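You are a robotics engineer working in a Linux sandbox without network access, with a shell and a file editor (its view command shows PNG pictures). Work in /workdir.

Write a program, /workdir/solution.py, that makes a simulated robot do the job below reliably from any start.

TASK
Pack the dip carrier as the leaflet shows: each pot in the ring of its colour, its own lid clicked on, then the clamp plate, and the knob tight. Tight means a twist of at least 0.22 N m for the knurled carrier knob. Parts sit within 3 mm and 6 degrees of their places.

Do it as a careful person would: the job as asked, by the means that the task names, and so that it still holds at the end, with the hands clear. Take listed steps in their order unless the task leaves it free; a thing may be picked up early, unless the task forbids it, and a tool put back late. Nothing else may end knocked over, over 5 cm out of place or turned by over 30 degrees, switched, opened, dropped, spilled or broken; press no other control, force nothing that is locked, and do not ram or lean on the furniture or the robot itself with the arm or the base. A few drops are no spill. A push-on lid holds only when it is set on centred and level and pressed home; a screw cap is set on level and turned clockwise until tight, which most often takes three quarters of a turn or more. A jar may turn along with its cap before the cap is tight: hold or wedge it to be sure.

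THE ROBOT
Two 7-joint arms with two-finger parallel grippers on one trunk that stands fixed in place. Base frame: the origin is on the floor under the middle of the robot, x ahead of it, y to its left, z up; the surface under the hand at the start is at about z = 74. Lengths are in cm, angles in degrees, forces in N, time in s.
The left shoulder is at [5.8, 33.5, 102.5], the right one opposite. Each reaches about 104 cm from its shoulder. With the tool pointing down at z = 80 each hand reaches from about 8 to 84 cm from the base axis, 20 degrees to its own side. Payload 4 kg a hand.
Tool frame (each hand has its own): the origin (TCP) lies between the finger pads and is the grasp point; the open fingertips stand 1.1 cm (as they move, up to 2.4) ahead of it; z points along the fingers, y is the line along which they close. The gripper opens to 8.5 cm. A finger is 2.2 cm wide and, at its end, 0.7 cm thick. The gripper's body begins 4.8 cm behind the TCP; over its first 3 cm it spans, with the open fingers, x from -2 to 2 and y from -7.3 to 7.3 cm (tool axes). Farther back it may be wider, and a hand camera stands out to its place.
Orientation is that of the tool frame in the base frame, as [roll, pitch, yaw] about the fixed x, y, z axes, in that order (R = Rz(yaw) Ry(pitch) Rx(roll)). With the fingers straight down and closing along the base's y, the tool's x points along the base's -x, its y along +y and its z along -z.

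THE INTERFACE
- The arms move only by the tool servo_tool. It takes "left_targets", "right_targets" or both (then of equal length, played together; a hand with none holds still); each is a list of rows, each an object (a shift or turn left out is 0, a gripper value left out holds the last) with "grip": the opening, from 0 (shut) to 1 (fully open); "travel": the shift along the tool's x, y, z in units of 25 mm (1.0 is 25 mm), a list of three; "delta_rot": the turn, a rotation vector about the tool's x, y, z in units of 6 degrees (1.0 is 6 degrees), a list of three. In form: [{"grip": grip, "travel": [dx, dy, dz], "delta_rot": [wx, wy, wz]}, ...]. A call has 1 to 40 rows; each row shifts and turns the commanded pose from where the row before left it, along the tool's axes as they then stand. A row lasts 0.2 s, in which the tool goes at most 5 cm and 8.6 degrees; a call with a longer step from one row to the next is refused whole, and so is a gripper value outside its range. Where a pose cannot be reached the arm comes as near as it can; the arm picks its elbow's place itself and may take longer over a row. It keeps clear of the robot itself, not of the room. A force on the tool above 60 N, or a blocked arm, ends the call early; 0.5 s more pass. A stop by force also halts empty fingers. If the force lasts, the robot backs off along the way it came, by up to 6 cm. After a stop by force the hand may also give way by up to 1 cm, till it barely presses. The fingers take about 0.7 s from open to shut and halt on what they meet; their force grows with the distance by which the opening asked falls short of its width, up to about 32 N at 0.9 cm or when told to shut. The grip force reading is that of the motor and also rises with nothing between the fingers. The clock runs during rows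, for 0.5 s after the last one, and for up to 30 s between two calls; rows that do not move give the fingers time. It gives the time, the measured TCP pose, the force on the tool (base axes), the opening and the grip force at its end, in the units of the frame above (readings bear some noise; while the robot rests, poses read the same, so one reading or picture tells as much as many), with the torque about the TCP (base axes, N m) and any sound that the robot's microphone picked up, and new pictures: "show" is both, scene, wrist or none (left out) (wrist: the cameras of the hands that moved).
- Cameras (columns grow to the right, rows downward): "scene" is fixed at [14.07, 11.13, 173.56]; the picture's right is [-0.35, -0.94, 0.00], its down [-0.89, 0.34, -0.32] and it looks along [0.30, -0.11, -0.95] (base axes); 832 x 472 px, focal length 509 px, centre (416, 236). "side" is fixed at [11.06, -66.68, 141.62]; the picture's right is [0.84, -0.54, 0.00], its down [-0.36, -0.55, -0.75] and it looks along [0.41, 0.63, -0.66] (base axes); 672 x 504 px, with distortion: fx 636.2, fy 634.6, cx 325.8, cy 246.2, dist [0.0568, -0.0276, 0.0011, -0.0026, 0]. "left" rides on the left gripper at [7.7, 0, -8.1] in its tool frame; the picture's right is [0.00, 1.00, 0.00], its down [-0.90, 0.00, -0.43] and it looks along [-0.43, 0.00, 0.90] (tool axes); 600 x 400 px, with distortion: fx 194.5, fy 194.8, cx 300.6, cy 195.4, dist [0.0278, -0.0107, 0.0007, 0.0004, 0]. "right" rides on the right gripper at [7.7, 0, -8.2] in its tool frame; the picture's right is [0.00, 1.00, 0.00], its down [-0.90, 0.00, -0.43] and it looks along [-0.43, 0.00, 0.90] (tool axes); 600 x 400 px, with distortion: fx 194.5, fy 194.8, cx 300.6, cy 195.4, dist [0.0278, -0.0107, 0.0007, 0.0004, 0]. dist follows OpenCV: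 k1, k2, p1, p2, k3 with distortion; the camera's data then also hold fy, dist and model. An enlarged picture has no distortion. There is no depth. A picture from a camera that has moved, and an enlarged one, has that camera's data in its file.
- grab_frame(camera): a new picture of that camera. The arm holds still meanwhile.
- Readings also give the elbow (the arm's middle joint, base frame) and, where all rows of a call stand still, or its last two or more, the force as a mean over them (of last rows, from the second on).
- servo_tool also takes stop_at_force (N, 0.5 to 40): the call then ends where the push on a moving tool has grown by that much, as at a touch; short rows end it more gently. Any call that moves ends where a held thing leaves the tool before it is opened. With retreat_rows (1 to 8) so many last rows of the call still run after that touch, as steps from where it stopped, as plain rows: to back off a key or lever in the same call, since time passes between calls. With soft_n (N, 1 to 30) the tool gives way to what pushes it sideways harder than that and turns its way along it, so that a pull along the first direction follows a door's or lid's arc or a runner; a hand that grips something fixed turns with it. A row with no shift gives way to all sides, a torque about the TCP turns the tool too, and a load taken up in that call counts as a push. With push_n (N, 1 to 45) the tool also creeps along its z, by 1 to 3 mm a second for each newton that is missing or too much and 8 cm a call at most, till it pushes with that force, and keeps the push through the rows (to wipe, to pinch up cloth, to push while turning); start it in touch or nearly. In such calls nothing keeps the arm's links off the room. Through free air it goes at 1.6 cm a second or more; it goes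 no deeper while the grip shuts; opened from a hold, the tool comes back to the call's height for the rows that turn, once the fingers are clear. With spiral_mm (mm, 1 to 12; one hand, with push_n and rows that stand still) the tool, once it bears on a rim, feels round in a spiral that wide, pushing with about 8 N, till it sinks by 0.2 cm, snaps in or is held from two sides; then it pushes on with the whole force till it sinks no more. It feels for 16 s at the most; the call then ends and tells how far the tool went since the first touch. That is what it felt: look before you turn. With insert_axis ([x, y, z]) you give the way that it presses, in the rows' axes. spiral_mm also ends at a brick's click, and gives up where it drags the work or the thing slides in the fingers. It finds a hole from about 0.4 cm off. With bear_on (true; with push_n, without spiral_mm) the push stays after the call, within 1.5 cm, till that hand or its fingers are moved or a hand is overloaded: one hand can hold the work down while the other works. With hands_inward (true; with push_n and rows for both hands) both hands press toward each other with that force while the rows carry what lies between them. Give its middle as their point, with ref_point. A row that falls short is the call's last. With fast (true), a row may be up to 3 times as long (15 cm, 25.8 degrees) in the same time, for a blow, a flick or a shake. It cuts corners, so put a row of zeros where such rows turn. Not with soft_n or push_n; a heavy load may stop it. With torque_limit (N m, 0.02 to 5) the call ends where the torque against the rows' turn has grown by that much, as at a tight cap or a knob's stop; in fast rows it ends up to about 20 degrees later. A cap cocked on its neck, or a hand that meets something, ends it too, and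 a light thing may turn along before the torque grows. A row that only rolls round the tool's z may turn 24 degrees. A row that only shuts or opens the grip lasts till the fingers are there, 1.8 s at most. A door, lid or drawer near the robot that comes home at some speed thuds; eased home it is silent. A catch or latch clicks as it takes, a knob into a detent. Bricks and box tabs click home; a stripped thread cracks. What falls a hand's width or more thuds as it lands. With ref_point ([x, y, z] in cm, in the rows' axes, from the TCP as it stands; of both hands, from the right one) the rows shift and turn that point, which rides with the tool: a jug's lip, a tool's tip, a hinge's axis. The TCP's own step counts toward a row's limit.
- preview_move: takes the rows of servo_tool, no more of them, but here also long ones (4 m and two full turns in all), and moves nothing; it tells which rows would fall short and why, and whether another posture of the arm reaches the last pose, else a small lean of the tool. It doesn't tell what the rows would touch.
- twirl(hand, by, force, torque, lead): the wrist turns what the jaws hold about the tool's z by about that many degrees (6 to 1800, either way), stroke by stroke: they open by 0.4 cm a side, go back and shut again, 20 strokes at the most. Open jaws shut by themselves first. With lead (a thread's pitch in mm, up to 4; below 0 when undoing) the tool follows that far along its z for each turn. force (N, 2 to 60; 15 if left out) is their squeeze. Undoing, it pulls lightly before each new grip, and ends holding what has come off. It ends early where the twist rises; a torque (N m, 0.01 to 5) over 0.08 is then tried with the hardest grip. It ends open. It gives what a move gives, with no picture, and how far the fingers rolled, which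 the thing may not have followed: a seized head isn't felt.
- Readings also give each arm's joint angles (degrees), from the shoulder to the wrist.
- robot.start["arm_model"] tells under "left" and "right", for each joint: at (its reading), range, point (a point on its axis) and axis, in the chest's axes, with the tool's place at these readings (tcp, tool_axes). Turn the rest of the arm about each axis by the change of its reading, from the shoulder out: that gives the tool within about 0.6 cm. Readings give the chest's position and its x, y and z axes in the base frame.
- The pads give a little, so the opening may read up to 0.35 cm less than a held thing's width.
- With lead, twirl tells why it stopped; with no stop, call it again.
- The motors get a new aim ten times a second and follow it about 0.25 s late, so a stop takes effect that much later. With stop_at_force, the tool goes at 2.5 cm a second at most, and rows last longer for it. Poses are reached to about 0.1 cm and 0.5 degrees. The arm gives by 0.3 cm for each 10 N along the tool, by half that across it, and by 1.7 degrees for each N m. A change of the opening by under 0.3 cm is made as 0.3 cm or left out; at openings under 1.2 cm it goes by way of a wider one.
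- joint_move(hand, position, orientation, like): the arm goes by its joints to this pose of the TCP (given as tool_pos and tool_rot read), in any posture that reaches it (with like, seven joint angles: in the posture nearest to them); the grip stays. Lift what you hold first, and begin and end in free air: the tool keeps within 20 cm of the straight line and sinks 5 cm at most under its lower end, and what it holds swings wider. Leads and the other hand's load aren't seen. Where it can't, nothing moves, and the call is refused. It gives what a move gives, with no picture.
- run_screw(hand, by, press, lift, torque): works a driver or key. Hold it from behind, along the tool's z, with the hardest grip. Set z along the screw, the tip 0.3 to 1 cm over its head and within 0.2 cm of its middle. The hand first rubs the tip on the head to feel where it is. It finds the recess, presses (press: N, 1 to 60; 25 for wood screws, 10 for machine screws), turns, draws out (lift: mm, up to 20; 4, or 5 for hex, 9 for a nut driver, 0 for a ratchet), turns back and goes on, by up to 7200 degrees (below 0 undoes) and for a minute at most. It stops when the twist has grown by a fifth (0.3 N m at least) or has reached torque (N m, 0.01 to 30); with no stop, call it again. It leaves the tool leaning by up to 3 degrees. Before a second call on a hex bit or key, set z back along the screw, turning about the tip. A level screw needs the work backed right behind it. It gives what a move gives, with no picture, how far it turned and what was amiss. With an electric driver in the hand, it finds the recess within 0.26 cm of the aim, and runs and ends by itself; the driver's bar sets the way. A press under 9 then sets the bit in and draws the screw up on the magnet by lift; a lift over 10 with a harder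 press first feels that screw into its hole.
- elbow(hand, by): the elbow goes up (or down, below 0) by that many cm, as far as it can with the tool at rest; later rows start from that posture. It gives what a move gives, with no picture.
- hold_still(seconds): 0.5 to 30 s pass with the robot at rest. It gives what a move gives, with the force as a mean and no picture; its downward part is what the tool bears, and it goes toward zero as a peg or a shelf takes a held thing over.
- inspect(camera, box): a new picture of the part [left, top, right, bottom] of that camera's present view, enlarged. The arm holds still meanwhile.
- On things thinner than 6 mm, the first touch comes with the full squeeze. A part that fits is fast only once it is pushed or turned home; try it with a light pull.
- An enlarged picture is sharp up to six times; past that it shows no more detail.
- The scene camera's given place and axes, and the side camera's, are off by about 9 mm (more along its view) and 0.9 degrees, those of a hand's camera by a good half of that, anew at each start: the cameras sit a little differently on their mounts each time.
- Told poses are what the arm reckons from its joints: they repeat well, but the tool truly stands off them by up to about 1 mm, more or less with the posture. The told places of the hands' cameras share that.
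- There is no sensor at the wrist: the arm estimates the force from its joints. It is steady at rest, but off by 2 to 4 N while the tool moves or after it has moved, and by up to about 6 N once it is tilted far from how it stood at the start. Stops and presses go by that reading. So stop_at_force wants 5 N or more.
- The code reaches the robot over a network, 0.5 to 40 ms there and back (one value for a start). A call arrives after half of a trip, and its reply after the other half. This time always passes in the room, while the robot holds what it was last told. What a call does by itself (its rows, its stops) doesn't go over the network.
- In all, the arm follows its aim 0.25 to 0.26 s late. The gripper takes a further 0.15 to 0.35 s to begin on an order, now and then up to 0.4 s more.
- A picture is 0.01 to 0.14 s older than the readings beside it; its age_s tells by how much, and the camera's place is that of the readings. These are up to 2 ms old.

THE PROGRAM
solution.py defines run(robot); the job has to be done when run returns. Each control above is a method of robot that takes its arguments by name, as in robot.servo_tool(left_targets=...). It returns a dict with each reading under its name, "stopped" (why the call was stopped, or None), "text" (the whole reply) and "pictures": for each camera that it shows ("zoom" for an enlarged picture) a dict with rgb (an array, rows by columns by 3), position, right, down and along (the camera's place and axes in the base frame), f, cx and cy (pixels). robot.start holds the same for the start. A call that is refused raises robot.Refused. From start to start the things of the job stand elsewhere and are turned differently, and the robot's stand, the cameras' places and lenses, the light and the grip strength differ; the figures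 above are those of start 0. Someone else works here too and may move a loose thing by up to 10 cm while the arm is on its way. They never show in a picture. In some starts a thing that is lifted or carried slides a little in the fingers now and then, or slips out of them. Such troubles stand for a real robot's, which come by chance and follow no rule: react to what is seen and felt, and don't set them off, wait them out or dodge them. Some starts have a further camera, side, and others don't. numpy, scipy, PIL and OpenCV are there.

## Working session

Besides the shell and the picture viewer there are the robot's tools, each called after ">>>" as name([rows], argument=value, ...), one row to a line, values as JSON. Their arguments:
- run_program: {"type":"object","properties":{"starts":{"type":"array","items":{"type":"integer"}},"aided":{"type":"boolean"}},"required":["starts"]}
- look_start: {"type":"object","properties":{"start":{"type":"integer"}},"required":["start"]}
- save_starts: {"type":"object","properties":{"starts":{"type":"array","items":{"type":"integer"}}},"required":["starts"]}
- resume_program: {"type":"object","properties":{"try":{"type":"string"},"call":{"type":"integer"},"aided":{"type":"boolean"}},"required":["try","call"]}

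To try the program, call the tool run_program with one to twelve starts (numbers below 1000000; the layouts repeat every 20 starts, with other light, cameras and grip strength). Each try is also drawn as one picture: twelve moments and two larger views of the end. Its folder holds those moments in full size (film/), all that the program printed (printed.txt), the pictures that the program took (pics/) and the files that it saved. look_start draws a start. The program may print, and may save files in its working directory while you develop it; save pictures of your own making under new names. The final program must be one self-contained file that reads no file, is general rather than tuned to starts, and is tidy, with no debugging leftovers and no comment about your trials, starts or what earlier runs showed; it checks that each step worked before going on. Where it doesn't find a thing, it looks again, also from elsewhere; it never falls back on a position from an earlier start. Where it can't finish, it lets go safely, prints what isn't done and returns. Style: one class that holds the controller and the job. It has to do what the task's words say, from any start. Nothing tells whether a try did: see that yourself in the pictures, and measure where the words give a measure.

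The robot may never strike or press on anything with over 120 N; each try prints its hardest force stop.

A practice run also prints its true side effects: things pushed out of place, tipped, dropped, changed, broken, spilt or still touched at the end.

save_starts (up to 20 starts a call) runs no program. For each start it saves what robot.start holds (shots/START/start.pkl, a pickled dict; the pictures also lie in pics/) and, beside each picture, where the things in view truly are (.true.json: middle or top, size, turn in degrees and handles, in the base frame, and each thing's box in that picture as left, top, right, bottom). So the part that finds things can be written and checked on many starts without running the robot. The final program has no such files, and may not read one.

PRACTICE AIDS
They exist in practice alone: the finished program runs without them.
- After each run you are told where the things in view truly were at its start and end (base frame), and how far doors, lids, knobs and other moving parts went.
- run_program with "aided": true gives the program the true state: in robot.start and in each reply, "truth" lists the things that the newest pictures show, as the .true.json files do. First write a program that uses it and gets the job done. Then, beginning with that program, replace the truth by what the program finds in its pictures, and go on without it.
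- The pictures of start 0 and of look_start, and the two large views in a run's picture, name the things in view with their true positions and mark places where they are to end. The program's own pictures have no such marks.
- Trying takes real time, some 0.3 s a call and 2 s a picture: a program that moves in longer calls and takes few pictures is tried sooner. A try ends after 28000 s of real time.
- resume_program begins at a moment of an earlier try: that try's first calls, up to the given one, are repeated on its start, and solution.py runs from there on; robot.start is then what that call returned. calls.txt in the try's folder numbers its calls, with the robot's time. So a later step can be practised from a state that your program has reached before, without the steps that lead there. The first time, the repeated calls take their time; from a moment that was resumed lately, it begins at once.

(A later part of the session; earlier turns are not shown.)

```bash
cd /workdir && cat mk.sh && cat vis.py
```

```text
#!/bin/sh
cat vis.py ctl.py > sol.py
if [ "$1" = final ]; then cp sol.py solution.py; else cat sol.py dbg.py $1 > solution.py; fi
python3 -m py_compile solution.py
"""Pack the dip carrier: pots into their rings, lids clicked on, clamp plate, knob tight.

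Lengths are in cm, angles in degrees, forces in N. Every part is round, so it is found by
fitting its outline to the edges in the hand cameras' pictures.
"""
from types import SimpleNamespace as Record

import cv2
import numpy as np
from scipy.ndimage import gaussian_filter1d, maximum_filter, maximum_filter1d
from scipy.optimize import least_squares, linear_sum_assignment
from scipy.spatial.transform import Rotation

UP = np.array([0.0, 0.0, 1.0])
COLOURS = ("white", "blue", "green", "yellow", "red")
STEPS = [(kind, colour) for kind in ("pot", "lid") for colour in COLOURS] + [("plate", None), ("knob", None)]
TABLE_Z, BOARD = 74.0, 0.8
BASE_RADIUS, BASE_HEIGHT = 10.3, 1.6
RING_CIRCLE, RING_OUTER, RING_INNER, RING_HEIGHT = 6.8, 3.07, 2.44, 1.25
POST_RADIUS, POST_HEIGHT = 0.4, 7.3
RINGS = RING_CIRCLE * np.array([[np.cos(a), np.sin(a), 0] for a in np.radians(72 * np.arange(5))])

# A part's place is the middle of its top face (the plate's: of its hub; the carrier's: of its
# base). Its solids are cylinders, as (radius, top, bottom) along its axis from there.
SOLIDS = {
    "pot": [(2.35, 0, -4.0)],
    "lid": [(2.75, 0, -1.1)],
    "plate": [(1.3, 0, -1.4), (5.8, -1.4, -1.7)],
    "knob": [(1.7, 0, -1.9), (1.0, -1.9, -2.5)],
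    "carrier": [(POST_RADIUS, POST_HEIGHT, 0)],
}


# ---------------------------------------------------------------- geometry

def unit(v):
    return v / np.maximum(np.linalg.norm(v, axis=-1, keepdims=True), 1e-9)


def turn(vector):
    return Rotation.from_rotvec(vector, degrees=True).as_matrix()


def swing(a, b):
    """The shortest rotation that takes direction a to direction b."""
    return turn(unit(np.cross(a, b)) * angle(a, b))


def angle(a, b):
    return float(np.degrees(np.arctan2(np.linalg.norm(np.cross(a, b)), np.dot(a, b))))


def flat_distance(a, b):
    return float(np.hypot(a[0] - b[0], a[1] - b[1]))


def make_body(kind, pos, rot=None, colour=None):
    return Record(kind=kind, colour=colour, pos=np.array(pos, float),
                  rot=np.eye(3) if rot is None else rot, score=0.0)


def moved(body, pos=None, rot=None):
    return make_body(body.kind, body.pos if pos is None else pos,
                     body.rot if rot is None else rot, body.colour)


def tilt_of(body):
    return angle(body.rot[:, 2], UP)


def cylinders(body):
    """The body's solids as (middle of the top, axis, radius, length)."""
    axis = body.rot[:, 2]
    return [(body.pos + axis * top, axis, radius, top - bottom)
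            for radius, top, bottom in SOLIDS[body.kind]]


def z_range(body):
    """Height of the body's lowest and highest point."""
    heights = [top[2] - axis[2] * depth + side * radius * np.hypot(axis[0], axis[1])
               for top, axis, radius, length in cylinders(body)
               for depth in (0, length) for side in (-1, 1)]
    return min(heights), max(heights)


def tip_reach(width):
    """How far the fingertips stand ahead of the TCP; they swing on 5.7 cm links."""
    return np.sqrt(5.714 ** 2 - (width / 2 - 0.49) ** 2) - 3.27


def finger_cylinders(pos, rot, width):
    """Pads, brackets and links of both fingers, coarsely."""
    layout = [(-0.7, 0.4, 0, 0.42), (0, 0.4, 0, 0.42), (0.7, 0.4, 0, 0.42),
              (0, 1.0, 0.9, 0.95), (0, 1.9, 3.7, 1.9)]
    return [(pos + rot @ [x, side * (width / 2 + out), tip_reach(width) - back], rot[:, 2], radius, 8.0)
            for side in (-1, 1) for x, out, back, radius in layout]


def hidden(points, eye, solids):
    """Which points lie behind one of the cylinders, seen from the eye."""
    blocked = np.zeros(len(points), bool)
    ray = eye - points
    for top, axis, radius, length in solids:
        start = points - top
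        h, dh = start @ axis, ray @ axis + 1e-9
        ends = np.sort([-h / dh, (-length - h) / dh], axis=0).clip(0.004, 1)
        side, dside = start - np.outer(h, axis), ray - np.outer(dh, axis)
        t = np.clip(-(side * dside).sum(1) / ((dside ** 2).sum(1) + 1e-9), ends[0], ends[1])
        blocked |= (ends[0] < ends[1]) & (((side + t[:, None] * dside) ** 2).sum(1) < radius ** 2)
    return blocked


# ---------------------------------------------------------------- outlines

def contour(style, radius, height, count, centre=(0, 0, 0), bottom=None):
    """Rows (x, y, z, radius, a, b, straight) of points on one visible edge of a cylinder.

    A point lies a + b * graze round from the side that faces the camera, graze being the
    angle at which the line of sight touches the wall.
    """
    s = (np.arange(count) + 0.5) / count * 2 - 1
    a, b, z = {
        "rim": (np.pi * s, 0 * s, height + 0 * s),
        "foot": (0 * s, 0.85 * s, height + 0 * s),
        "back": (np.pi + 1.6 * s, 0 * s, height + 0 * s),
        "well": (np.pi + 1.1 * s, 0 * s, height + 0 * s),
        "wall": (0 * s, np.sign(s), height + np.abs(s) * ((bottom or 0) - height)),
    }[style]
    return np.column_stack([centre[0] + 0 * s, centre[1] + 0 * s, z, radius + 0 * s, a, b,
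                            (style == "wall") + 0 * s])


OUTLINES = {kind: np.vstack(rows) for kind, rows in {
    "pot": [contour("back", 2.29, -0.03, 28), contour("rim", 2.05, 0, 48), contour("foot", 2.34, -3.88, 22),
            contour("well", 2.05, -0.75, 14), contour("wall", 2.35, -0.5, 20, bottom=-3.7)],
    "lid": [contour("rim", 2.75, -0.08, 72), contour("foot", 2.75, -1.1, 28)],
    "plate": [contour("rim", 5.8, -1.4, 90), contour("rim", 1.3, 0, 24), contour("rim", 0.46, 0, 12),
              contour("foot", 1.3, -1.4, 8), contour("wall", 1.3, -0.2, 6, bottom=-1.2)],
    "knob": [contour("back", 1.6, -0.22, 24), contour("rim", 1.6, -0.22, 32), contour("foot", 1.7, -1.92, 26),
             contour("wall", 1.72, -0.55, 14, bottom=-1.8)],
    "carrier": [contour("rim", BASE_RADIUS, 0, 90), contour("rim", 0.32, POST_HEIGHT, 8)]
    + [rows for ring in RINGS for rows in (
        contour("rim", RING_OUTER, RING_HEIGHT, 36, ring), contour("foot", RING_OUTER, 0, 12, ring),
        contour("rim", RING_INNER, RING_HEIGHT - 0.2, 28, ring))],
}.items()}


def outline(body, eye, rows=None):
    """Points on the body's edges as seen from the eye, their tangents, and which are in sight."""
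    rows = OUTLINES[body.kind] if rows is None else rows
    axis, radius, straight = body.rot[:, 2], rows[:, 3], rows[:, 6] > 0
    centres = body.pos + rows[:, :3] @ body.rot.T
    above = (eye - centres) @ axis
    toward = eye - centres - np.outer(above, axis) + 1e-6 * body.rot[:, 0]
    distance = np.linalg.norm(toward, axis=1)
    toward = unit(toward)
    phase = (rows[:, 4] + rows[:, 5] * np.arccos(np.minimum(radius / distance, 1)))[:, None]
    outward = toward * np.cos(phase) + np.cross(axis, toward) * np.sin(phase)
    tangents = np.where(straight[:, None], axis, np.cross(axis, outward))
    in_sight = (rows[:, 5] == 0) | (distance > radius + 0.12 * np.abs(above))
    return centres + outward * radius[:, None], tangents, in_sight


# ---------------------------------------------------------------- pictures

def make_view(picture, mount, tool, width):
    """A picture made ready for edge fitting; mount is the camera's error (shift, turn)."""
    rgb = picture["rgb"].astype(np.float32)
    image = cv2.GaussianBlur(np.log(rgb + 0.4 * rgb.mean(2, keepdims=True) + 14), (0, 0), 0.8)
    axes = Rotation.from_matrix(np.array([picture[k] for k in ("right", "down", "along")]).T).as_matrix()
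    view = Record(rgb=rgb, image=image, told=(np.array(picture["position"], float), axes),
                  f=picture["f"], centre=np.array([picture["cx"], picture["cy"]]) - 0.5,
                  grain=float(np.median(np.linalg.norm(image[:, 2:] - image[:, :-2], axis=2))) / 2,
                  fingers=finger_cylinders(*tool, width))
    return remount(view, mount)


def remount(view, mount):
    view.eye = view.told[0] + view.told[1] @ mount[:3]
    view.axes = view.told[1] @ turn(mount[3:])
    return view


def project(view, points):
    local = (points - view.eye) @ view.axes
    return view.centre + view.f * local[..., :2] / np.maximum(local[..., 2:], 0.1)


def in_frame(view, pixels, margin=4):
    height, width = view.image.shape[:2]
    return ((pixels > margin) & (pixels < [width - 1 - margin, height - 1 - margin])).all(-1)


def sample(image, pixels):
    return cv2.remap(image, pixels.astype(np.float32), None, cv2.INTER_LINEAR,
                     borderMode=cv2.BORDER_REPLICATE)


def scan_edges(body, view, reach, others=()):
    """Scan the picture across the body's outline, by reach cm to either side.

    Gives for each point in sight the edges along its scan line (0..1), where they lie (cm), and
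    how a shift and a turn of the body move the point along that line.
    """
    points, tangents, keep = outline(body, view.eye)
    pixels = project(view, points)
    keep &= in_frame(view, pixels)
    solids = view.fingers + [c for other in others for c in cylinders(other)]
    keep[keep] = ~hidden(points[keep], view.eye, solids)
    if keep.sum() < 8:
        return None
    points, tangents, pixels = points[keep], tangents[keep], pixels[keep]
    along = unit(project(view, points + 0.01 * tangents) - pixels)
    across = along[:, ::-1] * [1, -1]
    motion = np.stack([((project(view, points + step) - pixels) * across).sum(1)
                       for step in 0.01 * np.eye(3)], 1) / 0.01
    scale = np.linalg.norm(motion, axis=1).mean()
    half = int(np.ceil(reach * scale)) + 3
    line = pixels[:, None] + across[:, None] * np.arange(-half - 1, half + 2)[:, None]
    strips = [sample(view.image, line + k * along[:, None]) for k in (-1.8, 0, 1.8)]
    mean = sum(strips) / 3
    slope = np.linalg.norm(mean[:, 2:] - mean[:, :-2], axis=2) / 2
    skew = np.linalg.norm(strips[2] - strips[0], axis=2)[:, 1:-1] / 3.6
    before, after = np.roll(slope, 1, 1), np.roll(slope, -1, 1)
    peak = (slope >= before) & (slope > after)
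    peak[:, [0, -1]] = False
    floor = 1.5 * view.grain + 0.006
    edges = peak * slope ** 3 / (slope ** 3 + floor ** 3) * np.clip(1 - (1.5 * skew / (slope + 1e-6)) ** 2, 0, 1)
    edges *= np.sqrt(slope / (maximum_filter1d(slope, 7, axis=1) + 1e-6))
    shift = np.where(peak, 0.5 * (before - after) / np.minimum(before - 2 * slope + after, -1e-6), 0)
    motion /= scale
    return Record(points=points, pixels=pixels, across=across, scale=scale, half=half, edges=edges,
                  offsets=(np.arange(-half, half + 1) + shift) / scale, share=keep.mean(),
                  motion=np.hstack([motion, np.radians(np.cross(points - body.pos, motion))]))


def nearest_edges(scan, blur):
    """For each point of a scan the offset of its likeliest edge, and how well that fits (0..1)."""
    blur = max(blur, 0.9 / scan.scale)
    fits = scan.edges * np.exp(-0.5 * (scan.offsets / blur) ** 2)
    rows, best = np.arange(len(fits)), fits.argmax(1)
    return scan.offsets[rows, best], fits[rows, best]


def fit(body, views, spread, reach, others=(), frame=np.eye(3), give_up=0.0):
    """The body, moved so that its outline lies on the pictures' edges, with a score (0..1).

    spread is the doubt about its place and turn (along, then about the frame's axes), reach how
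    far off its outline may be. A random search closes in, least squares finish.
    """
    random = np.random.default_rng(1)
    axes = np.kron(np.eye(2), frame)
    stiffness = axes @ np.diag(1 / np.maximum(spread, 1e-3) ** 2) @ axes.T
    body, total = moved(body), np.zeros(6)
    stages = [r for r in reach * 0.62 ** np.arange(8) if r > 0.07]
    for stage, search in [(r, True) for r in stages] + [(r, False) for r in (0.07, 0.045, 0.03)]:
        scans = [s for s in (scan_edges(body, v, 2.5 * stage, others) for v in views) if s]
        if not scans:
            return body
        if give_up and stage < 0.5 * reach and np.hstack([nearest_edges(s, stage / 2)[1] for s in scans]).mean() < give_up:
            return body
        motion = np.vstack([s.motion for s in scans])
        if search:
            root = np.linalg.cholesky(np.linalg.inv(motion.T @ motion / len(motion) * 5 / stage ** 2 + stiffness))
            tables = [gaussian_filter1d(s.edges, max(0.22 * stage * s.scale, 0.7), axis=1, mode="constant")
                      * 2.5 * max(0.22 * stage * s.scale, 0.7) for s in scans]
            step = np.zeros(6)
            for size in (1.0, 0.5, 0.25):
                steps = step + size * random.standard_normal((300, 6)) @ root.T
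                steps[0] = step
                gain = -0.008 * len(motion) * np.einsum("ij,jk,ik->i", steps + total, stiffness, steps + total)
                for s, table in zip(scans, tables):
                    cells = np.rint(s.motion @ steps.T * s.scale + s.half).clip(0, 2 * s.half).astype(int)
                    gain += np.take_along_axis(np.minimum(table, 1), cells, 1).sum(0)
                step = steps[gain.argmax()]
        else:
            offsets, weights = np.hstack([nearest_edges(s, stage) for s in scans])
            weighted = motion.T * weights / 0.08 ** 2
            step = np.linalg.solve(weighted @ motion + stiffness, weighted @ offsets - stiffness @ total)
        total += step
        body.pos, body.rot = body.pos + step[:3], turn(step[3:]) @ body.rot
    body.score = support(body, views, others)
    return body


def support(body, views, others=()):
    """The share of the body's outline that the pictures show as edges."""
    scans = [s for s in (scan_edges(body, v, 0.15, others) for v in views) if s]
    if sum(s.share for s in scans) < 0.25:
        return 0.0
    return float(np.concatenate([nearest_edges(s, 0.05)[1] for s in scans]).mean())


def tint(body, views, patch):
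    """Median colour of a patch of the body, as shares of red, green and blue."""
    seen = [np.empty((0, 3))]
    for view in views:
        points, _, keep = outline(body, view.eye, patch)
        pixels = project(view, points)
        keep &= in_frame(view, pixels) & ~hidden(points, view.eye, view.fingers)
        seen.append(sample(view.rgb, pixels[None])[0][keep] + 2)
    seen = np.vstack(seen)
    return np.median(seen / seen.sum(1, keepdims=True), axis=0) if len(seen) else np.zeros(3)


GRID = 0.2


def circle_map(view, xs, ys, z, radius, blur=0.2):
    """For each cell of a level grid, how much of a circle about it the picture shows."""
    pixels = project(view, np.stack([*np.meshgrid(xs, ys, indexing="ij"), np.full((len(xs), len(ys)), z)], -1))
    level = cv2.GaussianBlur(sample(view.image, pixels), (0, 0), 0.7)
    gx, gy = (cv2.Sobel(level, cv2.CV_32F, *d, scale=1 / 8) for d in ((0, 1), (1, 0)))
    xx, yy, xy = (gx * gx).sum(2), (gy * gy).sum(2), (gx * gy).sum(2)
    norm = in_frame(view, pixels) / (cv2.dilate(xx + yy, np.ones((3, 3))) + 0.03 ** 2)
    span = np.arange(-int(radius / GRID) - 4, int(radius / GRID) + 5) * GRID
    u, v = np.meshgrid(span, span, indexing="ij")
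    ring = np.exp(-0.5 * ((np.hypot(u, v) - radius) / blur) ** 2) * GRID / (4 * np.pi * radius)
    phase = 2 * np.arctan2(v, u)
    return sum(cv2.filter2D(field * norm, -1, ring * wave, borderType=cv2.BORDER_CONSTANT)
               for field, wave in ((xx - yy, np.cos(phase)), (2 * xy, np.sin(phase))))


def spot_carrier(view, z, others=()):
    """The likeliest place of the five rings in one picture."""
    xs, ys = view.eye[0] + np.arange(-35, 35, GRID), view.eye[1] + np.arange(-40, 40, GRID)
    rings = sum(circle_map(view, xs, ys, z + RING_HEIGHT, r) for r in (RING_OUTER, RING_INNER))
    base = circle_map(view, xs, ys, z, BASE_RADIUS, 0.3)
    best = (-np.inf, None)
    for yaw in range(0, 72, 3):
        shifts = np.rint(RINGS @ turn(UP * yaw).T / GRID).astype(int)
        votes = 3 * base + sum(np.roll(rings, -shift[:2], (0, 1)) for shift in shifts)
        i, j = np.unravel_index(votes.argmax(), votes.shape)
        if votes[i, j] > best[0]:
            best = (votes[i, j], make_body("carrier", [xs[i], ys[j], z], turn(UP * yaw)))
    return fit(best[1], [view], (1, 1, 1, 1, 1, 4), 0.4, others)


def calibrate(carrier, views):
    """The camera's error on its mount and the carrier's place, from views round the carrier."""
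    matches = []
    for view in views:
        seen = fit(carrier, [view], (1, 1, 1, 1, 1, 3), 1.1)
        scan = scan_edges(seen, view, 0.15)
        if seen.score > 0.4:
            offsets, weights = nearest_edges(scan, 0.05)
            matches.append((view, (scan.points - seen.pos) @ seen.rot, scan, offsets, np.sqrt(weights)))
    if len(matches) < 3:
        return None

    def placed(x):
        return moved(carrier, carrier.pos + [x[6], x[7], 0], turn(UP * x[8]) @ carrier.rot)

    def misfit(x):
        body = placed(x)
        errors = [weights * (((project(remount(view, x[:6]), body.pos + local @ body.rot.T) - scan.pixels)
                              * scan.across).sum(1) / scan.scale - offsets)
                  for view, local, scan, offsets, weights in matches]
        return np.concatenate(errors + [0.1 * x[:6]])

    result = least_squares(misfit, np.zeros(9))
    return result.x[:6], placed(result.x)


# ---------------------------------------------------------------- finding parts

# For each kind: radius and height of its plainest circle, and its lean over a board's edge.
CIRCLES = {"pot": (2.2, 4.0, 18), "lid": (2.75, 1.0, 13), "plate": (5.8, 0.3, 5), "knob": (1.6, 2.3, 37)}
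# Rough shares of red, green and blue under warm light; they only serve to name the rings.
TINTS = np.array([[.46, .33, .21], [.25, .31, .44], [.31, .51, .18], [.62, .36, .02], [.81, .13, .06]])


def resting(kind, xy, rot, floor):
    """A part with its top over xy and its lowest point at that height."""
    body = make_body(kind, [xy[0], xy[1], 0], rot)
    body.pos[2] = floor - z_range(body)[0]
    return body


def spot_parts(views, centre, span, carrier, kinds):
    """All loose parts of these kinds within span of the centre, upright or leaning on a board's edge."""
    table = carrier.pos[2] - BASE_HEIGHT
    xs, ys = (c + np.arange(-span, span, GRID) for c in centre[:2])
    off_carrier = np.hypot(xs[:, None] - carrier.pos[0], ys - carrier.pos[1]) > BASE_RADIUS + 1
    spots = []
    for kind in kinds:
        radius, height, _ = CIRCLES[kind]
        votes = off_carrier * sum(circle_map(v, xs, ys, table + BOARD / 2 + height, radius, 0.3).clip(0) for v in views)
        peaks = sorted(np.argwhere((votes == maximum_filter(votes, 15)) & (votes > 0.1)), key=lambda p: -votes[tuple(p)])
        spots += [(kind, (xs[i], ys[j])) for i, j in peaks[:3 if kind == "plate" else 14]]

    def taken(xy, parts):
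        return any(flat_distance(xy, part.pos) < CIRCLES[part.kind][0] + 0.8 for part in parts)

    fits = []
    for heading in (None, *np.radians(np.arange(0, 360, 60))):
        for kind, xy in spots:
            if heading is None:
                guess = resting(kind, xy, None, table + BOARD / 2)
            elif taken(xy, [body for body in fits if body.score > 0.6]):
                continue
            else:
                guess = resting(kind, xy, turn(CIRCLES[kind][2] * np.array([np.cos(heading), np.sin(heading), 0])), table)
            body = fit(guess, views, (1, 1, 0.7, 12, 12, 0), 0.7, [carrier], give_up=0.2)
            if body.score > 0.38 and abs(z_range(body)[0] - table - BOARD / 2) < 0.9 and tilt_of(body) < 48:
                fits.append(body)
    parts = []
    for body in sorted(fits, key=lambda b: -b.score):
        if not taken(body.pos, parts):
            parts.append(body)
    return parts


def ring_tints(carrier, views):
    """For each colour its ring's number and how this camera sees that colour."""
    seen = np.array([tint(carrier, views, contour("rim", 2.8, RING_HEIGHT, 40, ring)) for ring in RINGS])
    rings = linear_sum_assignment(np.linalg.norm(TINTS[:, None] - seen, axis=2))[1]
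    return rings, seen[rings]


PATCHES = {
    "pot": [contour("rim", 2.2, 0, 24), contour("well", 2.05, -0.35, 20),
            np.vstack([contour("foot", 2.35, z, 12) for z in (-0.8, -1.6, -2.4)])],
    "lid": [np.vstack([contour("rim", r, 0, 24) for r in (1.2, 2.2)])],
}


def colour_of(body, views, tints):
    """The ring colour that a pot or lid has; glare pales a colour, but keeps its hue."""
    def hue(shares):
        balanced = shares / tints[0]
        return balanced @ np.exp(2j * np.pi * np.arange(3) / 3) / balanced.sum()

    shares = [s for s in (tint(body, views, p) for p in PATCHES.get(body.kind, ())) if s.any()]
    if not shares:
        return None
    seen = np.mean([hue(s) for s in shares])
    misses = [np.abs(seen - hue(t) * np.linspace(0.45, 1.8, 12)).min() for t in tints]
    return COLOURS[int(np.argmin(misses))]
```

```bash
cd /workdir && cat ctl.py
```

```text
# ---------------------------------------------------------------- the gripper

SIDES = {"right": -1, "left": 1}
FULL_OPENING = 8.53
CAMERA = np.array([7.7, 0, -8.15])
CAMERA_AXES = np.array([[0, 1, 0], [-0.9, 0, -0.43], [-0.43, 0, 0.9]]).T
STILL = {"travel": [0, 0, 0]}
SPARE = 1.4
# For each kind: its width in the jaws, how far under its top the fingertips take it, and the
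# height of its top over the carrier's base once it is packed.
GRIPS = {"pot": (4.7, 2.3, 4.0), "lid": (5.5, 0.9, 4.3), "plate": (2.6, 1.2, 6.0), "knob": (3.4, 1.7, 8.5)}
KNOB_PITCH, KNOB_TRAVEL, KNOB_TORQUE = 1.25, 0.75, 0.32


def attitude(yaw, axis=UP):
    """The tool's axes when it points down along axis; at yaw 0 its camera is toward the robot."""
    return swing(UP, axis) @ turn(UP * yaw) @ np.diag([-1.0, 1.0, -1.0])


def clearance(pos, rot, width, bodies):
    """The least gap between the gripper and the bodies."""
    tip = tip_reach(width)
    sections = [(0, tip), (0.7, tip), (1.6, tip - 1), (1.9, tip - 2.5), (3.0, tip - 4.2), (3.3, -4.8), (0, -4.8)]
    points = [[x, side * (width / 2 + out), z] for out, z in sections for side in (-1, 1) for x in (-1.2, 0, 1.2)]
    points = pos + np.array(points + [CAMERA + [x, y, 2.5] for x in (-2.5, 2.5) for y in (-3, 3)]) @ rot.T
    gaps = [9.0]
    for top, axis, radius, length in (c for body in bodies for c in cylinders(body)):
        height = (points - top) @ axis
        out = np.linalg.norm(points - top - np.outer(height, axis), axis=1) - radius
        over = np.maximum(height, -length - height)
        gaps.append((np.hypot(out.clip(0), over.clip(0)) + np.maximum(out, over).clip(None, 0)).min())
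    return min(gaps)


def label(name):
    return " ".join(word for word in name[::-1] if word)


class Packer:
    """Both arms' controller and the job. A step that goes wrong raises RuntimeError."""

    def __init__(self, robot):
        self.robot = robot
        self.state = dict(robot.start)
        self.sounds = ""
        self.hand = "right"
        self.aims, self.mounts, self.tints = {}, {}, {}
        self.carrier, self.rings = None, None
        self.loose, self.packed = {}, {}
        self.held = None
        self.bad_yaws = []

    # ------------------------------------------------------------ moving

    def call(self, control, **arguments):
        reply = getattr(self.robot, control)(**arguments)
        self.state.update(reply)
        self.sounds += str(reply.get("heard") or "")
        if reply.get("stopped") or control != "servo_tool" or "push_n" in arguments:
            self.aims.pop(self.hand, None)
        return reply.get("stopped")

    def play(self, rows, **options):
        """Run the rows; gives why they were stopped, if they were."""
        for first in range(0, len(rows), 40):
            stopped = self.call("servo_tool", **{self.hand + "_targets": rows[first:first + 40]}, **options)
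            if stopped:
                if self.held and "left the tool" in stopped:
                    raise RuntimeError("it slipped out of the fingers")
                return stopped
        return None

    def pose(self):
        rot = Rotation.from_euler("xyz", self.state[self.hand + "_tool_rot"], degrees=True).as_matrix()
        return np.array(self.state[self.hand + "_tool_pos"], float), rot

    def aim(self):
        """The pose that the arm was last sent to if it got there, else the pose it has."""
        pos, rot = self.pose()
        aim = self.aims.get(self.hand)
        return aim if aim and np.linalg.norm(aim[0] - pos) < 0.2 and np.abs(aim[1] - rot).max() < 0.015 else (pos, rot)

    def width(self):
        return self.state[self.hand + "_gripper_width"]

    def yaw_at(self, pos, twist):
        """The yaw at a place with the wrist twisted so far; it can twist from 20 to 330 degrees."""
        side = SIDES[self.hand]
        return np.degrees(np.arctan2(pos[1] - 33.5 * side, pos[0] - 5.8)) + side * twist

    def yaw(self):
        pos, rot = self.aim()
        x = swing(-rot[:, 2], UP) @ rot[:, 0]
        least = self.yaw_at(pos, 150) - 180
        return least + (np.degrees(np.arctan2(-x[1], -x[0])) - least) % 360

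    def rows_to(self, places, yaw=None, axis=None, pace=4.0):
        """Rows that lead through the places, while the tool turns evenly to yaw and axis."""
        pos, rot = self.aim()
        yaws = (self.yaw(), self.yaw() if yaw is None else yaw)
        axes = (-rot[:, 2], -rot[:, 2] if axis is None else axis)
        places = np.vstack([pos, places])
        way = np.cumsum(np.r_[0, np.linalg.norm(np.diff(places, axis=0), axis=1) + 1e-6])
        count = int(max(way[-1] / pace, (abs(yaws[1] - yaws[0]) + angle(*axes)) / 7.5)) + 1
        rows = []
        for s in np.arange(1, count + 1) / count:
            to_pos = np.array([np.interp(s * way[-1], way, column) for column in places.T])
            to_rot = attitude((1 - s) * yaws[0] + s * yaws[1], unit((1 - s) * axes[0] + s * axes[1]))
            rows.append({"travel": (rot.T @ (to_pos - pos) / 2.5).tolist(),
                         "delta_rot": (Rotation.from_matrix(rot.T @ to_rot).as_rotvec(degrees=True) / 6).tolist()})
            pos, rot = to_pos, to_rot
        self.aims[self.hand] = (pos, rot)
        return rows

    def move(self, pos, yaw=None, axis=None, via=(), pace=4.0, within=0.6):
        """Go to a pose through free air, correcting until the tool is within that distance."""
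        yaw = self.yaw() if yaw is None else yaw
        axis = -self.aim()[1][:, 2] if axis is None else axis
        for places in ([*via, pos], [pos], [pos], [pos]):
            stopped = self.play(self.rows_to(places, yaw, axis, pace) + [STILL] * 2)
            if stopped:
                raise RuntimeError(stopped)
            reached, rot = self.pose()
            miss = np.linalg.norm(reached - pos) + np.radians(angle(-rot[:, 2], axis)) * 3
            if miss < within:
                return
            self.aims.pop(self.hand)
        if miss > 0.8:
            raise RuntimeError("the arm can't reach its place")

    def feel(self, pos, force=8, pace=0.3):
        """Go to a place until something is touched; gives the way that is left."""
        self.play(self.rows_to([pos], pace=pace), stop_at_force=force)
        reached, rot = self.pose()
        return float((pos - reached) @ rot[:, 2])

    def push(self, force, seconds=1.0, **options):
        self.play([STILL] * int(seconds * 5), push_n=force, **options)

    def grip(self, width):
        self.play([{"grip": float(np.clip(width / FULL_OPENING, 0, 1))}])

    def rise(self, z):
        """Draw the tool back along itself, up to that height."""
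        pos, rot = self.pose()
        if pos[2] < z - 0.6:
            back = min((z - pos[2]) / -rot[2, 2], 6)
            clear = pos - rot[:, 2] * back
            self.move(np.r_[clear[:2], z], via=[clear], pace=2.0)

    def travel(self, pos, yaw):
        """Take the empty hand to a place, over all that stands on the table."""
        cruise = self.table() + 15
        self.rise(cruise)
        self.move(pos, yaw, UP, via=[np.r_[pos[:2], cruise]] if pos[2] < cruise else ())

    def park(self):
        place = np.array([38, 42 * SIDES[self.hand], self.table() + 26])
        if np.linalg.norm(self.pose()[0] - place) > 2:
            self.travel(place, self.yaw_at(place, 60))

    def use(self, hand):
        """Make this the working hand, with the other out of its way."""
        self.hand = "left" if hand == "right" else "right"
        self.park()
        self.hand = hand

    def table(self):
        return self.carrier.pos[2] - BASE_HEIGHT if self.carrier else TABLE_Z

    # ------------------------------------------------------------ looking

    def look(self, target, radius):
        """An enlarged picture of a ball about the target."""
        pos, rot = self.pose()
        local = (target - pos - rot @ CAMERA) @ rot @ CAMERA_AXES
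        middle = np.array([300, 195]) + 194.5 * local[:2] / local[2]
        half = min(194.5 * radius * np.linalg.norm(local) / local[2] ** 2, 199) * np.array([1.5, 1])
        corner = np.clip(middle - half, 0, [600, 400] - 2 * half)
        reply = self.robot.inspect(camera=self.hand, box=[int(v) for v in np.r_[corner, corner + 2 * half]])
        self.sounds += str(reply.get("heard") or "")
        return make_view(reply["pictures"]["zoom"], self.mounts.get(self.hand, np.zeros(6)), (pos, rot), self.width())

    def look_down(self, target, height, radius, twist=40, back=2.5):
        """Look at the target from that height, the tool drawn back from over it."""
        yaw = self.yaw_at(target, twist)
        self.travel(target + UP * height - attitude(yaw)[:, 0] * back, yaw)
        return self.look(target, radius)

    def find_carrier(self):
        """Find the carrier anew, and from views round it this hand's camera error and colours."""
        z = self.table() + BASE_HEIGHT
        others = list(self.packed.values())
        self.grip(FULL_OPENING)
        for x, y, twist in [(47, 0, 40), (42, 8, 80), (52, -8, 120), (56, 10, 40), (38, -10, 80)]:
            seen = spot_carrier(self.look_down(np.array([x, y, z]), 24, 24, twist), z)
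            if seen.score < 0.4:
                continue
            seen = make_body("carrier", np.r_[seen.pos[:2], z], swing(seen.rot[:, 2], UP) @ seen.rot)
            views = [self.look_down(seen.pos, height, 11.5, twist, back)
                     for twist, height, back in [(25, 13, 1.5), (70, 20, -3), (115, 13.5, 2), (190, 13, 1.5)]]
            result = calibrate(seen, views)
            if result:
                result = calibrate(moved(result[1], self.touch_post(result[1]) - UP * POST_HEIGHT), views)
            if result:
                self.mounts[self.hand], self.carrier = result
                self.rings, self.tints[self.hand] = ring_tints(self.carrier, [remount(v, result[0]) for v in views])
                return
        raise RuntimeError("the carrier wasn't found")

    def touch_post(self, carrier):
        """The top of the post, its height felt with the fingertips."""
        top = carrier.pos + UP * POST_HEIGHT
        self.grip(0)
        self.move(top + UP * (tip_reach(0) + 2), self.yaw_at(top, 115), UP, within=0.2)
        if self.feel(top + UP * (tip_reach(0) - 2), force=6, pace=0.2) < 0.2:
            raise RuntimeError("the carrier's post wasn't felt")
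        self.push(6)
        top[2] = self.pose()[0][2] - tip_reach(0)
        self.rise(top[2] + 6)
        self.grip(FULL_OPENING)
        return top

    def survey(self, hand, spots):
        """Look at these spots of the table, and note the parts that weren't known."""
        self.use(hand)
        self.grip(FULL_OPENING)
        spots = [np.r_[spot[:2], self.table() + 2] for spot in spots]
        views = [self.look_down(spot, 21, 21, twist) for spot, twist in zip(spots, (30, 45, 30, 45))]
        kinds = {name[0] for name in STEPS if name not in self.packed}
        known = dict(self.loose)
        for body in spot_parts(views, np.mean(spots, axis=0), 27, self.carrier, kinds):
            body.colour = colour_of(body, views, self.tints[hand])
            name = (body.kind, body.colour)
            if name in STEPS and name not in self.packed and all(
                    flat_distance(body.pos, other.pos) > 3 for other in known.values()):
                if name not in self.loose or body.score > self.loose[name].score:
                    self.loose[name] = body

    def survey_side(self, hand, ahead=-2.0, aside=27.0):
        centre = self.carrier.pos + [ahead, aside * SIDES[hand], 0]
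        self.survey(hand, [centre + [x, y * SIDES[hand], 0] for x, y in [(7, -7), (-7, -7), (-7, 7), (7, 7)]])

    def hand_for(self, pos):
        return "left" if pos[1] > self.carrier.pos[1] else "right"

    def search(self, name, last=None):
        """Look for a part: round where it was last seen, then over ever more of the table."""
        self.loose.pop(name, None)
        if last is not None:
            self.survey(self.hand_for(last), [last + [x, y, 0] for x, y in [(5, 0), (-4, 5), (-4, -5)]])
        for ahead, aside in [(-2, 27), (-14, 12), (-12, 40), (8, 40)]:
            for hand in sorted(SIDES, key=lambda h: h != self.hand):
                if name not in self.loose:
                    self.survey_side(hand, ahead, aside)
        if name not in self.loose:
            raise RuntimeError("it wasn't found")

    def around(self, name=None):
        """All that stands on the table, but for that part."""
        return [self.carrier] + [b for n, b in {**self.loose, **self.packed}.items() if n != name]

    def refit(self, name, views, reach):
        """A loose part as these views show it; None if the last of them doesn't."""
        part, others = self.loose[name], self.around(name)
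        seen = fit(part, views, (1, 1, 0.4, 5, 5, 0), reach, others)
        if support(seen, views[-1:], others) < 0.5 or colour_of(seen, views, self.tints[self.hand]) != part.colour:
            return None
        if tilt_of(seen) < 3.5:
            seen = fit(moved(seen, rot=np.eye(3)), views, (1, 1, 0.4, 0, 0, 0), 0.15, others)
        self.loose[name] = seen
        return seen

    # ------------------------------------------------------------ picking up

    def best_yaw(self, kind, pos, axis, bodies):
        """The yaw that leaves the open gripper most room round a part whose top is at pos."""
        width, depth, _ = GRIPS[kind]
        tcp = pos + axis * (tip_reach(width) - depth)

        def cost(twist):
            yaw = self.yaw_at(pos, twist)
            rot = attitude(yaw, axis)
            camera = tcp + rot @ CAMERA
            return (-8 * min(clearance(tcp, rot, width + SPARE, bodies), 1.3) + abs(twist - 80) / 100
                    + 8 * abs(rot[2, 1]) + max(tcp[2] + 6 - camera[2], 0)
                    + 0.5 * max(24 - camera[0], camera[0] - self.carrier.pos[0] - 17, 0)
                    + sum(3 for bad in self.bad_yaws if abs(bad - yaw) < 25))

        return self.yaw_at(pos, min(range(30, 301, 5), key=cost))

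    def approach(self, name):
        """Bring the open fingers just over a part, along its axis; gives it as seen from there."""
        for _ in range(4):
            if name not in self.loose:
                self.search(name)
            part = self.loose[name]
            self.use(self.hand_for(part.pos))
            yaw = self.best_yaw(part.kind, part.pos, part.rot[:, 2], self.around(name))
            self.travel(np.r_[part.pos[:2], self.table() + 15] - attitude(yaw)[:, 0], yaw)
            self.grip(GRIPS[part.kind][0] + SPARE)
            views = [self.look(part.pos, 10)]
            seen = self.refit(name, views, 0.9)
            if seen:
                axis = seen.rot[:, 2]
                self.move(seen.pos + axis * 7, yaw, axis)
                if self.feel(seen.pos + axis * (tip_reach(self.width()) + 1.3), force=10, pace=0.5) < 0.8:
                    self.play([STILL])
                    views.append(self.look(seen.pos - axis, 7 if part.kind == "plate" else 4.5))
                    seen = self.refit(name, views, 0.4)
                    if seen:
                        return seen
            self.search(name, part.pos)
        raise RuntimeError("it wasn't seen well enough to take it")

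    def pick(self, name):
        part = self.approach(name)
        width, depth, _ = GRIPS[part.kind]
        axis = part.rot[:, 2]
        self.move(part.pos + axis * (tip_reach(self.width()) + 0.6), axis=axis, pace=1.0, within=0.2)
        self.bad_yaws.append(self.yaw())
        if self.feel(part.pos + axis * (tip_reach(width) - depth), force=10) > 0.4:
            raise RuntimeError("the fingers met something on their way down")
        self.grip(0)
        if abs(self.width() - width) > 0.4:
            self.grip(width + SPARE)
            raise RuntimeError("the fingers didn't get hold of it")
        self.bad_yaws.pop()
        self.hold(part)

    def hold(self, part):
        """Note where the part is in the tool's frame."""
        pos, rot = self.pose()
        self.held = moved(part, rot.T @ (part.pos - pos), rot.T @ part.rot)

    def in_hand(self):
        pos, rot = self.pose()
        return moved(self.held, pos + rot @ self.held.pos, rot @ self.held.rot)

    # ------------------------------------------------------------ setting down

    def seat(self, name):
        """A part as it is to sit on the carrier."""
        kind, colour = name
        ring = RINGS[self.rings[COLOURS.index(colour)]] if colour else np.zeros(3)
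        return make_body(kind, self.carrier.pos + self.carrier.rot @ ring + UP * GRIPS[kind][2], colour=colour)

    def carry(self, name, goal, yaw):
        """Carry the held part to over the goal: low, but clear of all else, and round the post."""
        part, centre = self.in_hand(), self.carrier.pos
        ends = [complex(*(p - centre)[:2]) for p in (part.pos, goal)]
        s = np.linspace(0, 1, 25)
        way = ends[0] + s * (ends[1] - ends[0])
        others = self.around(name)
        if part.colour and min(map(abs, ends)) > RING_CIRCLE - 1:
            others = others[1:]
            if np.abs(way).min() < RING_CIRCLE - 0.5:
                phase = np.angle(ends[0]) + s * np.angle(ends[1] / ends[0])
                way = np.maximum(abs(ends[0]) + (abs(ends[1]) - abs(ends[0])) * np.minimum(2 * s, 1), RING_CIRCLE) * np.exp(1j * phase)
        way = centre + np.column_stack([way.real, way.imag, 0 * s])
        room = 7.5 if part.kind == "plate" else 5.5
        tops = [z_range(b)[1] for b in others
                if min(flat_distance(p, b.pos) for p in way) < room + max(r for r, _, _ in SOLIDS[b.kind])]
        floor = max(tops + [centre[2] + RING_HEIGHT + 0.5]) + 1.3
        way[:, 2] = floor - SOLIDS[part.kind][-1][2] + self.held.pos[2]
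        pos = self.pose()[0]
        self.move(np.r_[pos[:2], max(way[0, 2], pos[2])], pace=1.0)
        self.move(way[-1], yaw, UP, via=way[1:-1], pace=2.0)

    def sight(self, name):
        """Measure the held part and the carrier in one picture."""
        part = self.in_hand()
        view = self.look((part.pos + self.carrier.pos + UP * 2) / 2, 11)
        seen = fit(part, [view], (0.4, 0.06, 0.5, 1.5, 8, 0), 0.8, frame=self.pose()[1])
        if seen.score < 0.45:
            raise RuntimeError("it wasn't seen in the fingers")
        self.hold(seen)
        plate = self.packed.get(("plate", None))
        mark = plate or self.carrier
        found = fit(mark, [view], (0.5, 0.5, 0, 0, 0, 2), 0.5, [seen] + ([] if plate else list(self.packed.values())))
        if found.score < 0.4:
            raise RuntimeError("the carrier isn't where it was")
        self.carrier = moved(self.carrier, np.r_[found.pos[:2], self.carrier.pos[2]], None if plate else found.rot)

    def tool_for(self, top):
        """The TCP's place and the tool's axis that put the held part upright, its top there."""
        rot = self.aim()[1]
        part_axis = rot @ self.held.rot[:, 2]
        if angle(part_axis, -rot[:, 2]) < 1.5:
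            part_axis = -rot[:, 2]
        rot = swing(part_axis, UP) @ rot
        return top - rot @ self.held.pos, -rot[:, 2]

    def set_on(self, name):
        """Carry the held part to its seat, lower it into place and let go."""
        kind = name[0]
        entry = {"pot": RING_HEIGHT, "lid": 0.8, "plate": 3.0, "knob": KNOB_TRAVEL + 0.55}[kind]
        rest = {"pot": 0, "lid": 0.1, "plate": 0, "knob": KNOB_TRAVEL}[kind]
        seat = self.seat(name).pos
        yaw = self.best_yaw(kind, seat, UP, self.around(name))
        self.carry(name, seat - attitude(yaw)[:, 0] * (6.0 if kind == "plate" else 0), yaw)
        self.sight(name)
        seat = self.seat(name).pos
        over, axis = self.tool_for(seat + UP * (entry + 0.5))
        self.move(over, axis=axis, via=[np.r_[over[:2], self.pose()[0][2]]], pace=1.0, within=0.15)
        down = over - UP * (entry + 0.5 - rest)
        self.sounds = ""
        past = -0.12 if kind == "lid" else 0.25
        short = self.feel(down - UP * past, force=7, pace=0.15) - past
        if short > 0.25:
            self.push(9, 2.0, **({"spiral_mm": 3} if short > entry - rest - 0.5 else {}))
            short = self.pose()[0][2] - down[2]
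        self.loose[name] = self.in_hand()
        if short > 0.5 and not (kind == "plate" and short < entry - 1):
            raise RuntimeError("it didn't go into its place")

    def let_go(self):
        width = GRIPS[self.held.kind][0] if self.held else self.width()
        self.held = None
        self.grip(width + SPARE)

    def click(self, name):
        """Press a lid home with the shut fingertips, until it is heard to snap."""
        top = self.seat(name).pos + UP * tip_reach(0)
        self.move(top + UP * 1.5, axis=UP, via=[self.pose()[0] + UP * 2], pace=1.5)
        self.grip(0)
        self.feel(top - UP * 0.3, force=6, pace=0.2)
        self.push(30, 2.0)
        if "snap" not in self.sounds:
            self.push(42, 2.0)
        high = self.pose()[0][2] - top[2]
        self.rise(top[2] + 4)
        self.grip(FULL_OPENING)
        if "snap" not in self.sounds or high > 0.35:
            raise RuntimeError("it didn't click on")

    def tighten(self):
        """Screw the knob down until it takes the torque."""
        centre = self.carrier.pos
        for _ in range(9):
            self.call("twirl", hand=self.hand, by=360, force=25, torque=KNOB_TORQUE, lead=KNOB_PITCH)
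            print(self.state["text"][-600:])
            if self.state["stopped"]:
                break
        self.let_go()

    def check(self, name):
        """Look whether a part sits in its place, and note it as packed if it does."""
        seat = self.seat(name)
        self.rise(seat.pos[2] + 8)
        view = self.look(seat.pos - UP, 7 if seat.kind == "plate" else 5.5)
        seen = fit(seat, [view], (0.5, 0.5, 0.5, 5, 5, 0), 0.6, [b for b in self.around(name) if b.pos[2] > seat.pos[2] - 0.2])
        self.loose[name] = seen
        if seen.score < 0.45 or np.linalg.norm(seen.pos - seat.pos) > 0.35 or tilt_of(seen) > 4:
            raise RuntimeError("it doesn't sit in its place")
        self.packed[name] = self.loose.pop(name)

    # ------------------------------------------------------------ the job

    def pack(self, name):
        self.pick(name)
        self.set_on(name)
        if name[0] == "knob":
            self.tighten()
        else:
            self.let_go()
        if name[0] == "lid":
            self.click(name)
        self.check(name)

    def recover(self, name):
        """After a mishap: set down what is still held, and get the hand clear."""
        if self.held and abs(self.width() - GRIPS[self.held.kind][0]) < 0.5:
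            self.feel(self.pose()[0] - UP * (z_range(self.in_hand())[0] - self.table() + 0.3), force=6)
            self.loose[name] = self.in_hand()
        self.let_go()
        self.rise(self.table() + 15)

    def run(self):
        try:
            for hand in SIDES:
                self.use(hand)
                self.find_carrier()
                self.survey_side(hand)
            for name in STEPS:
                self.bad_yaws = []
                for attempt in range(4):
                    try:
                        self.pack(name)
                        break
                    except RuntimeError as trouble:
                        print(f"{label(name)}: {trouble}")
                        self.recover(name)
                else:
                    break
        except (RuntimeError, self.robot.Refused) as trouble:
            print(f"stopped: {trouble}")
        for self.hand in (self.hand, *SIDES):
            self.park()
        left = [label(name) for name in STEPS if name not in self.packed]
        print("not done: " + ", ".join(left) if left else "the carrier is packed")


def run(robot):
    Packer(robot).run()
```

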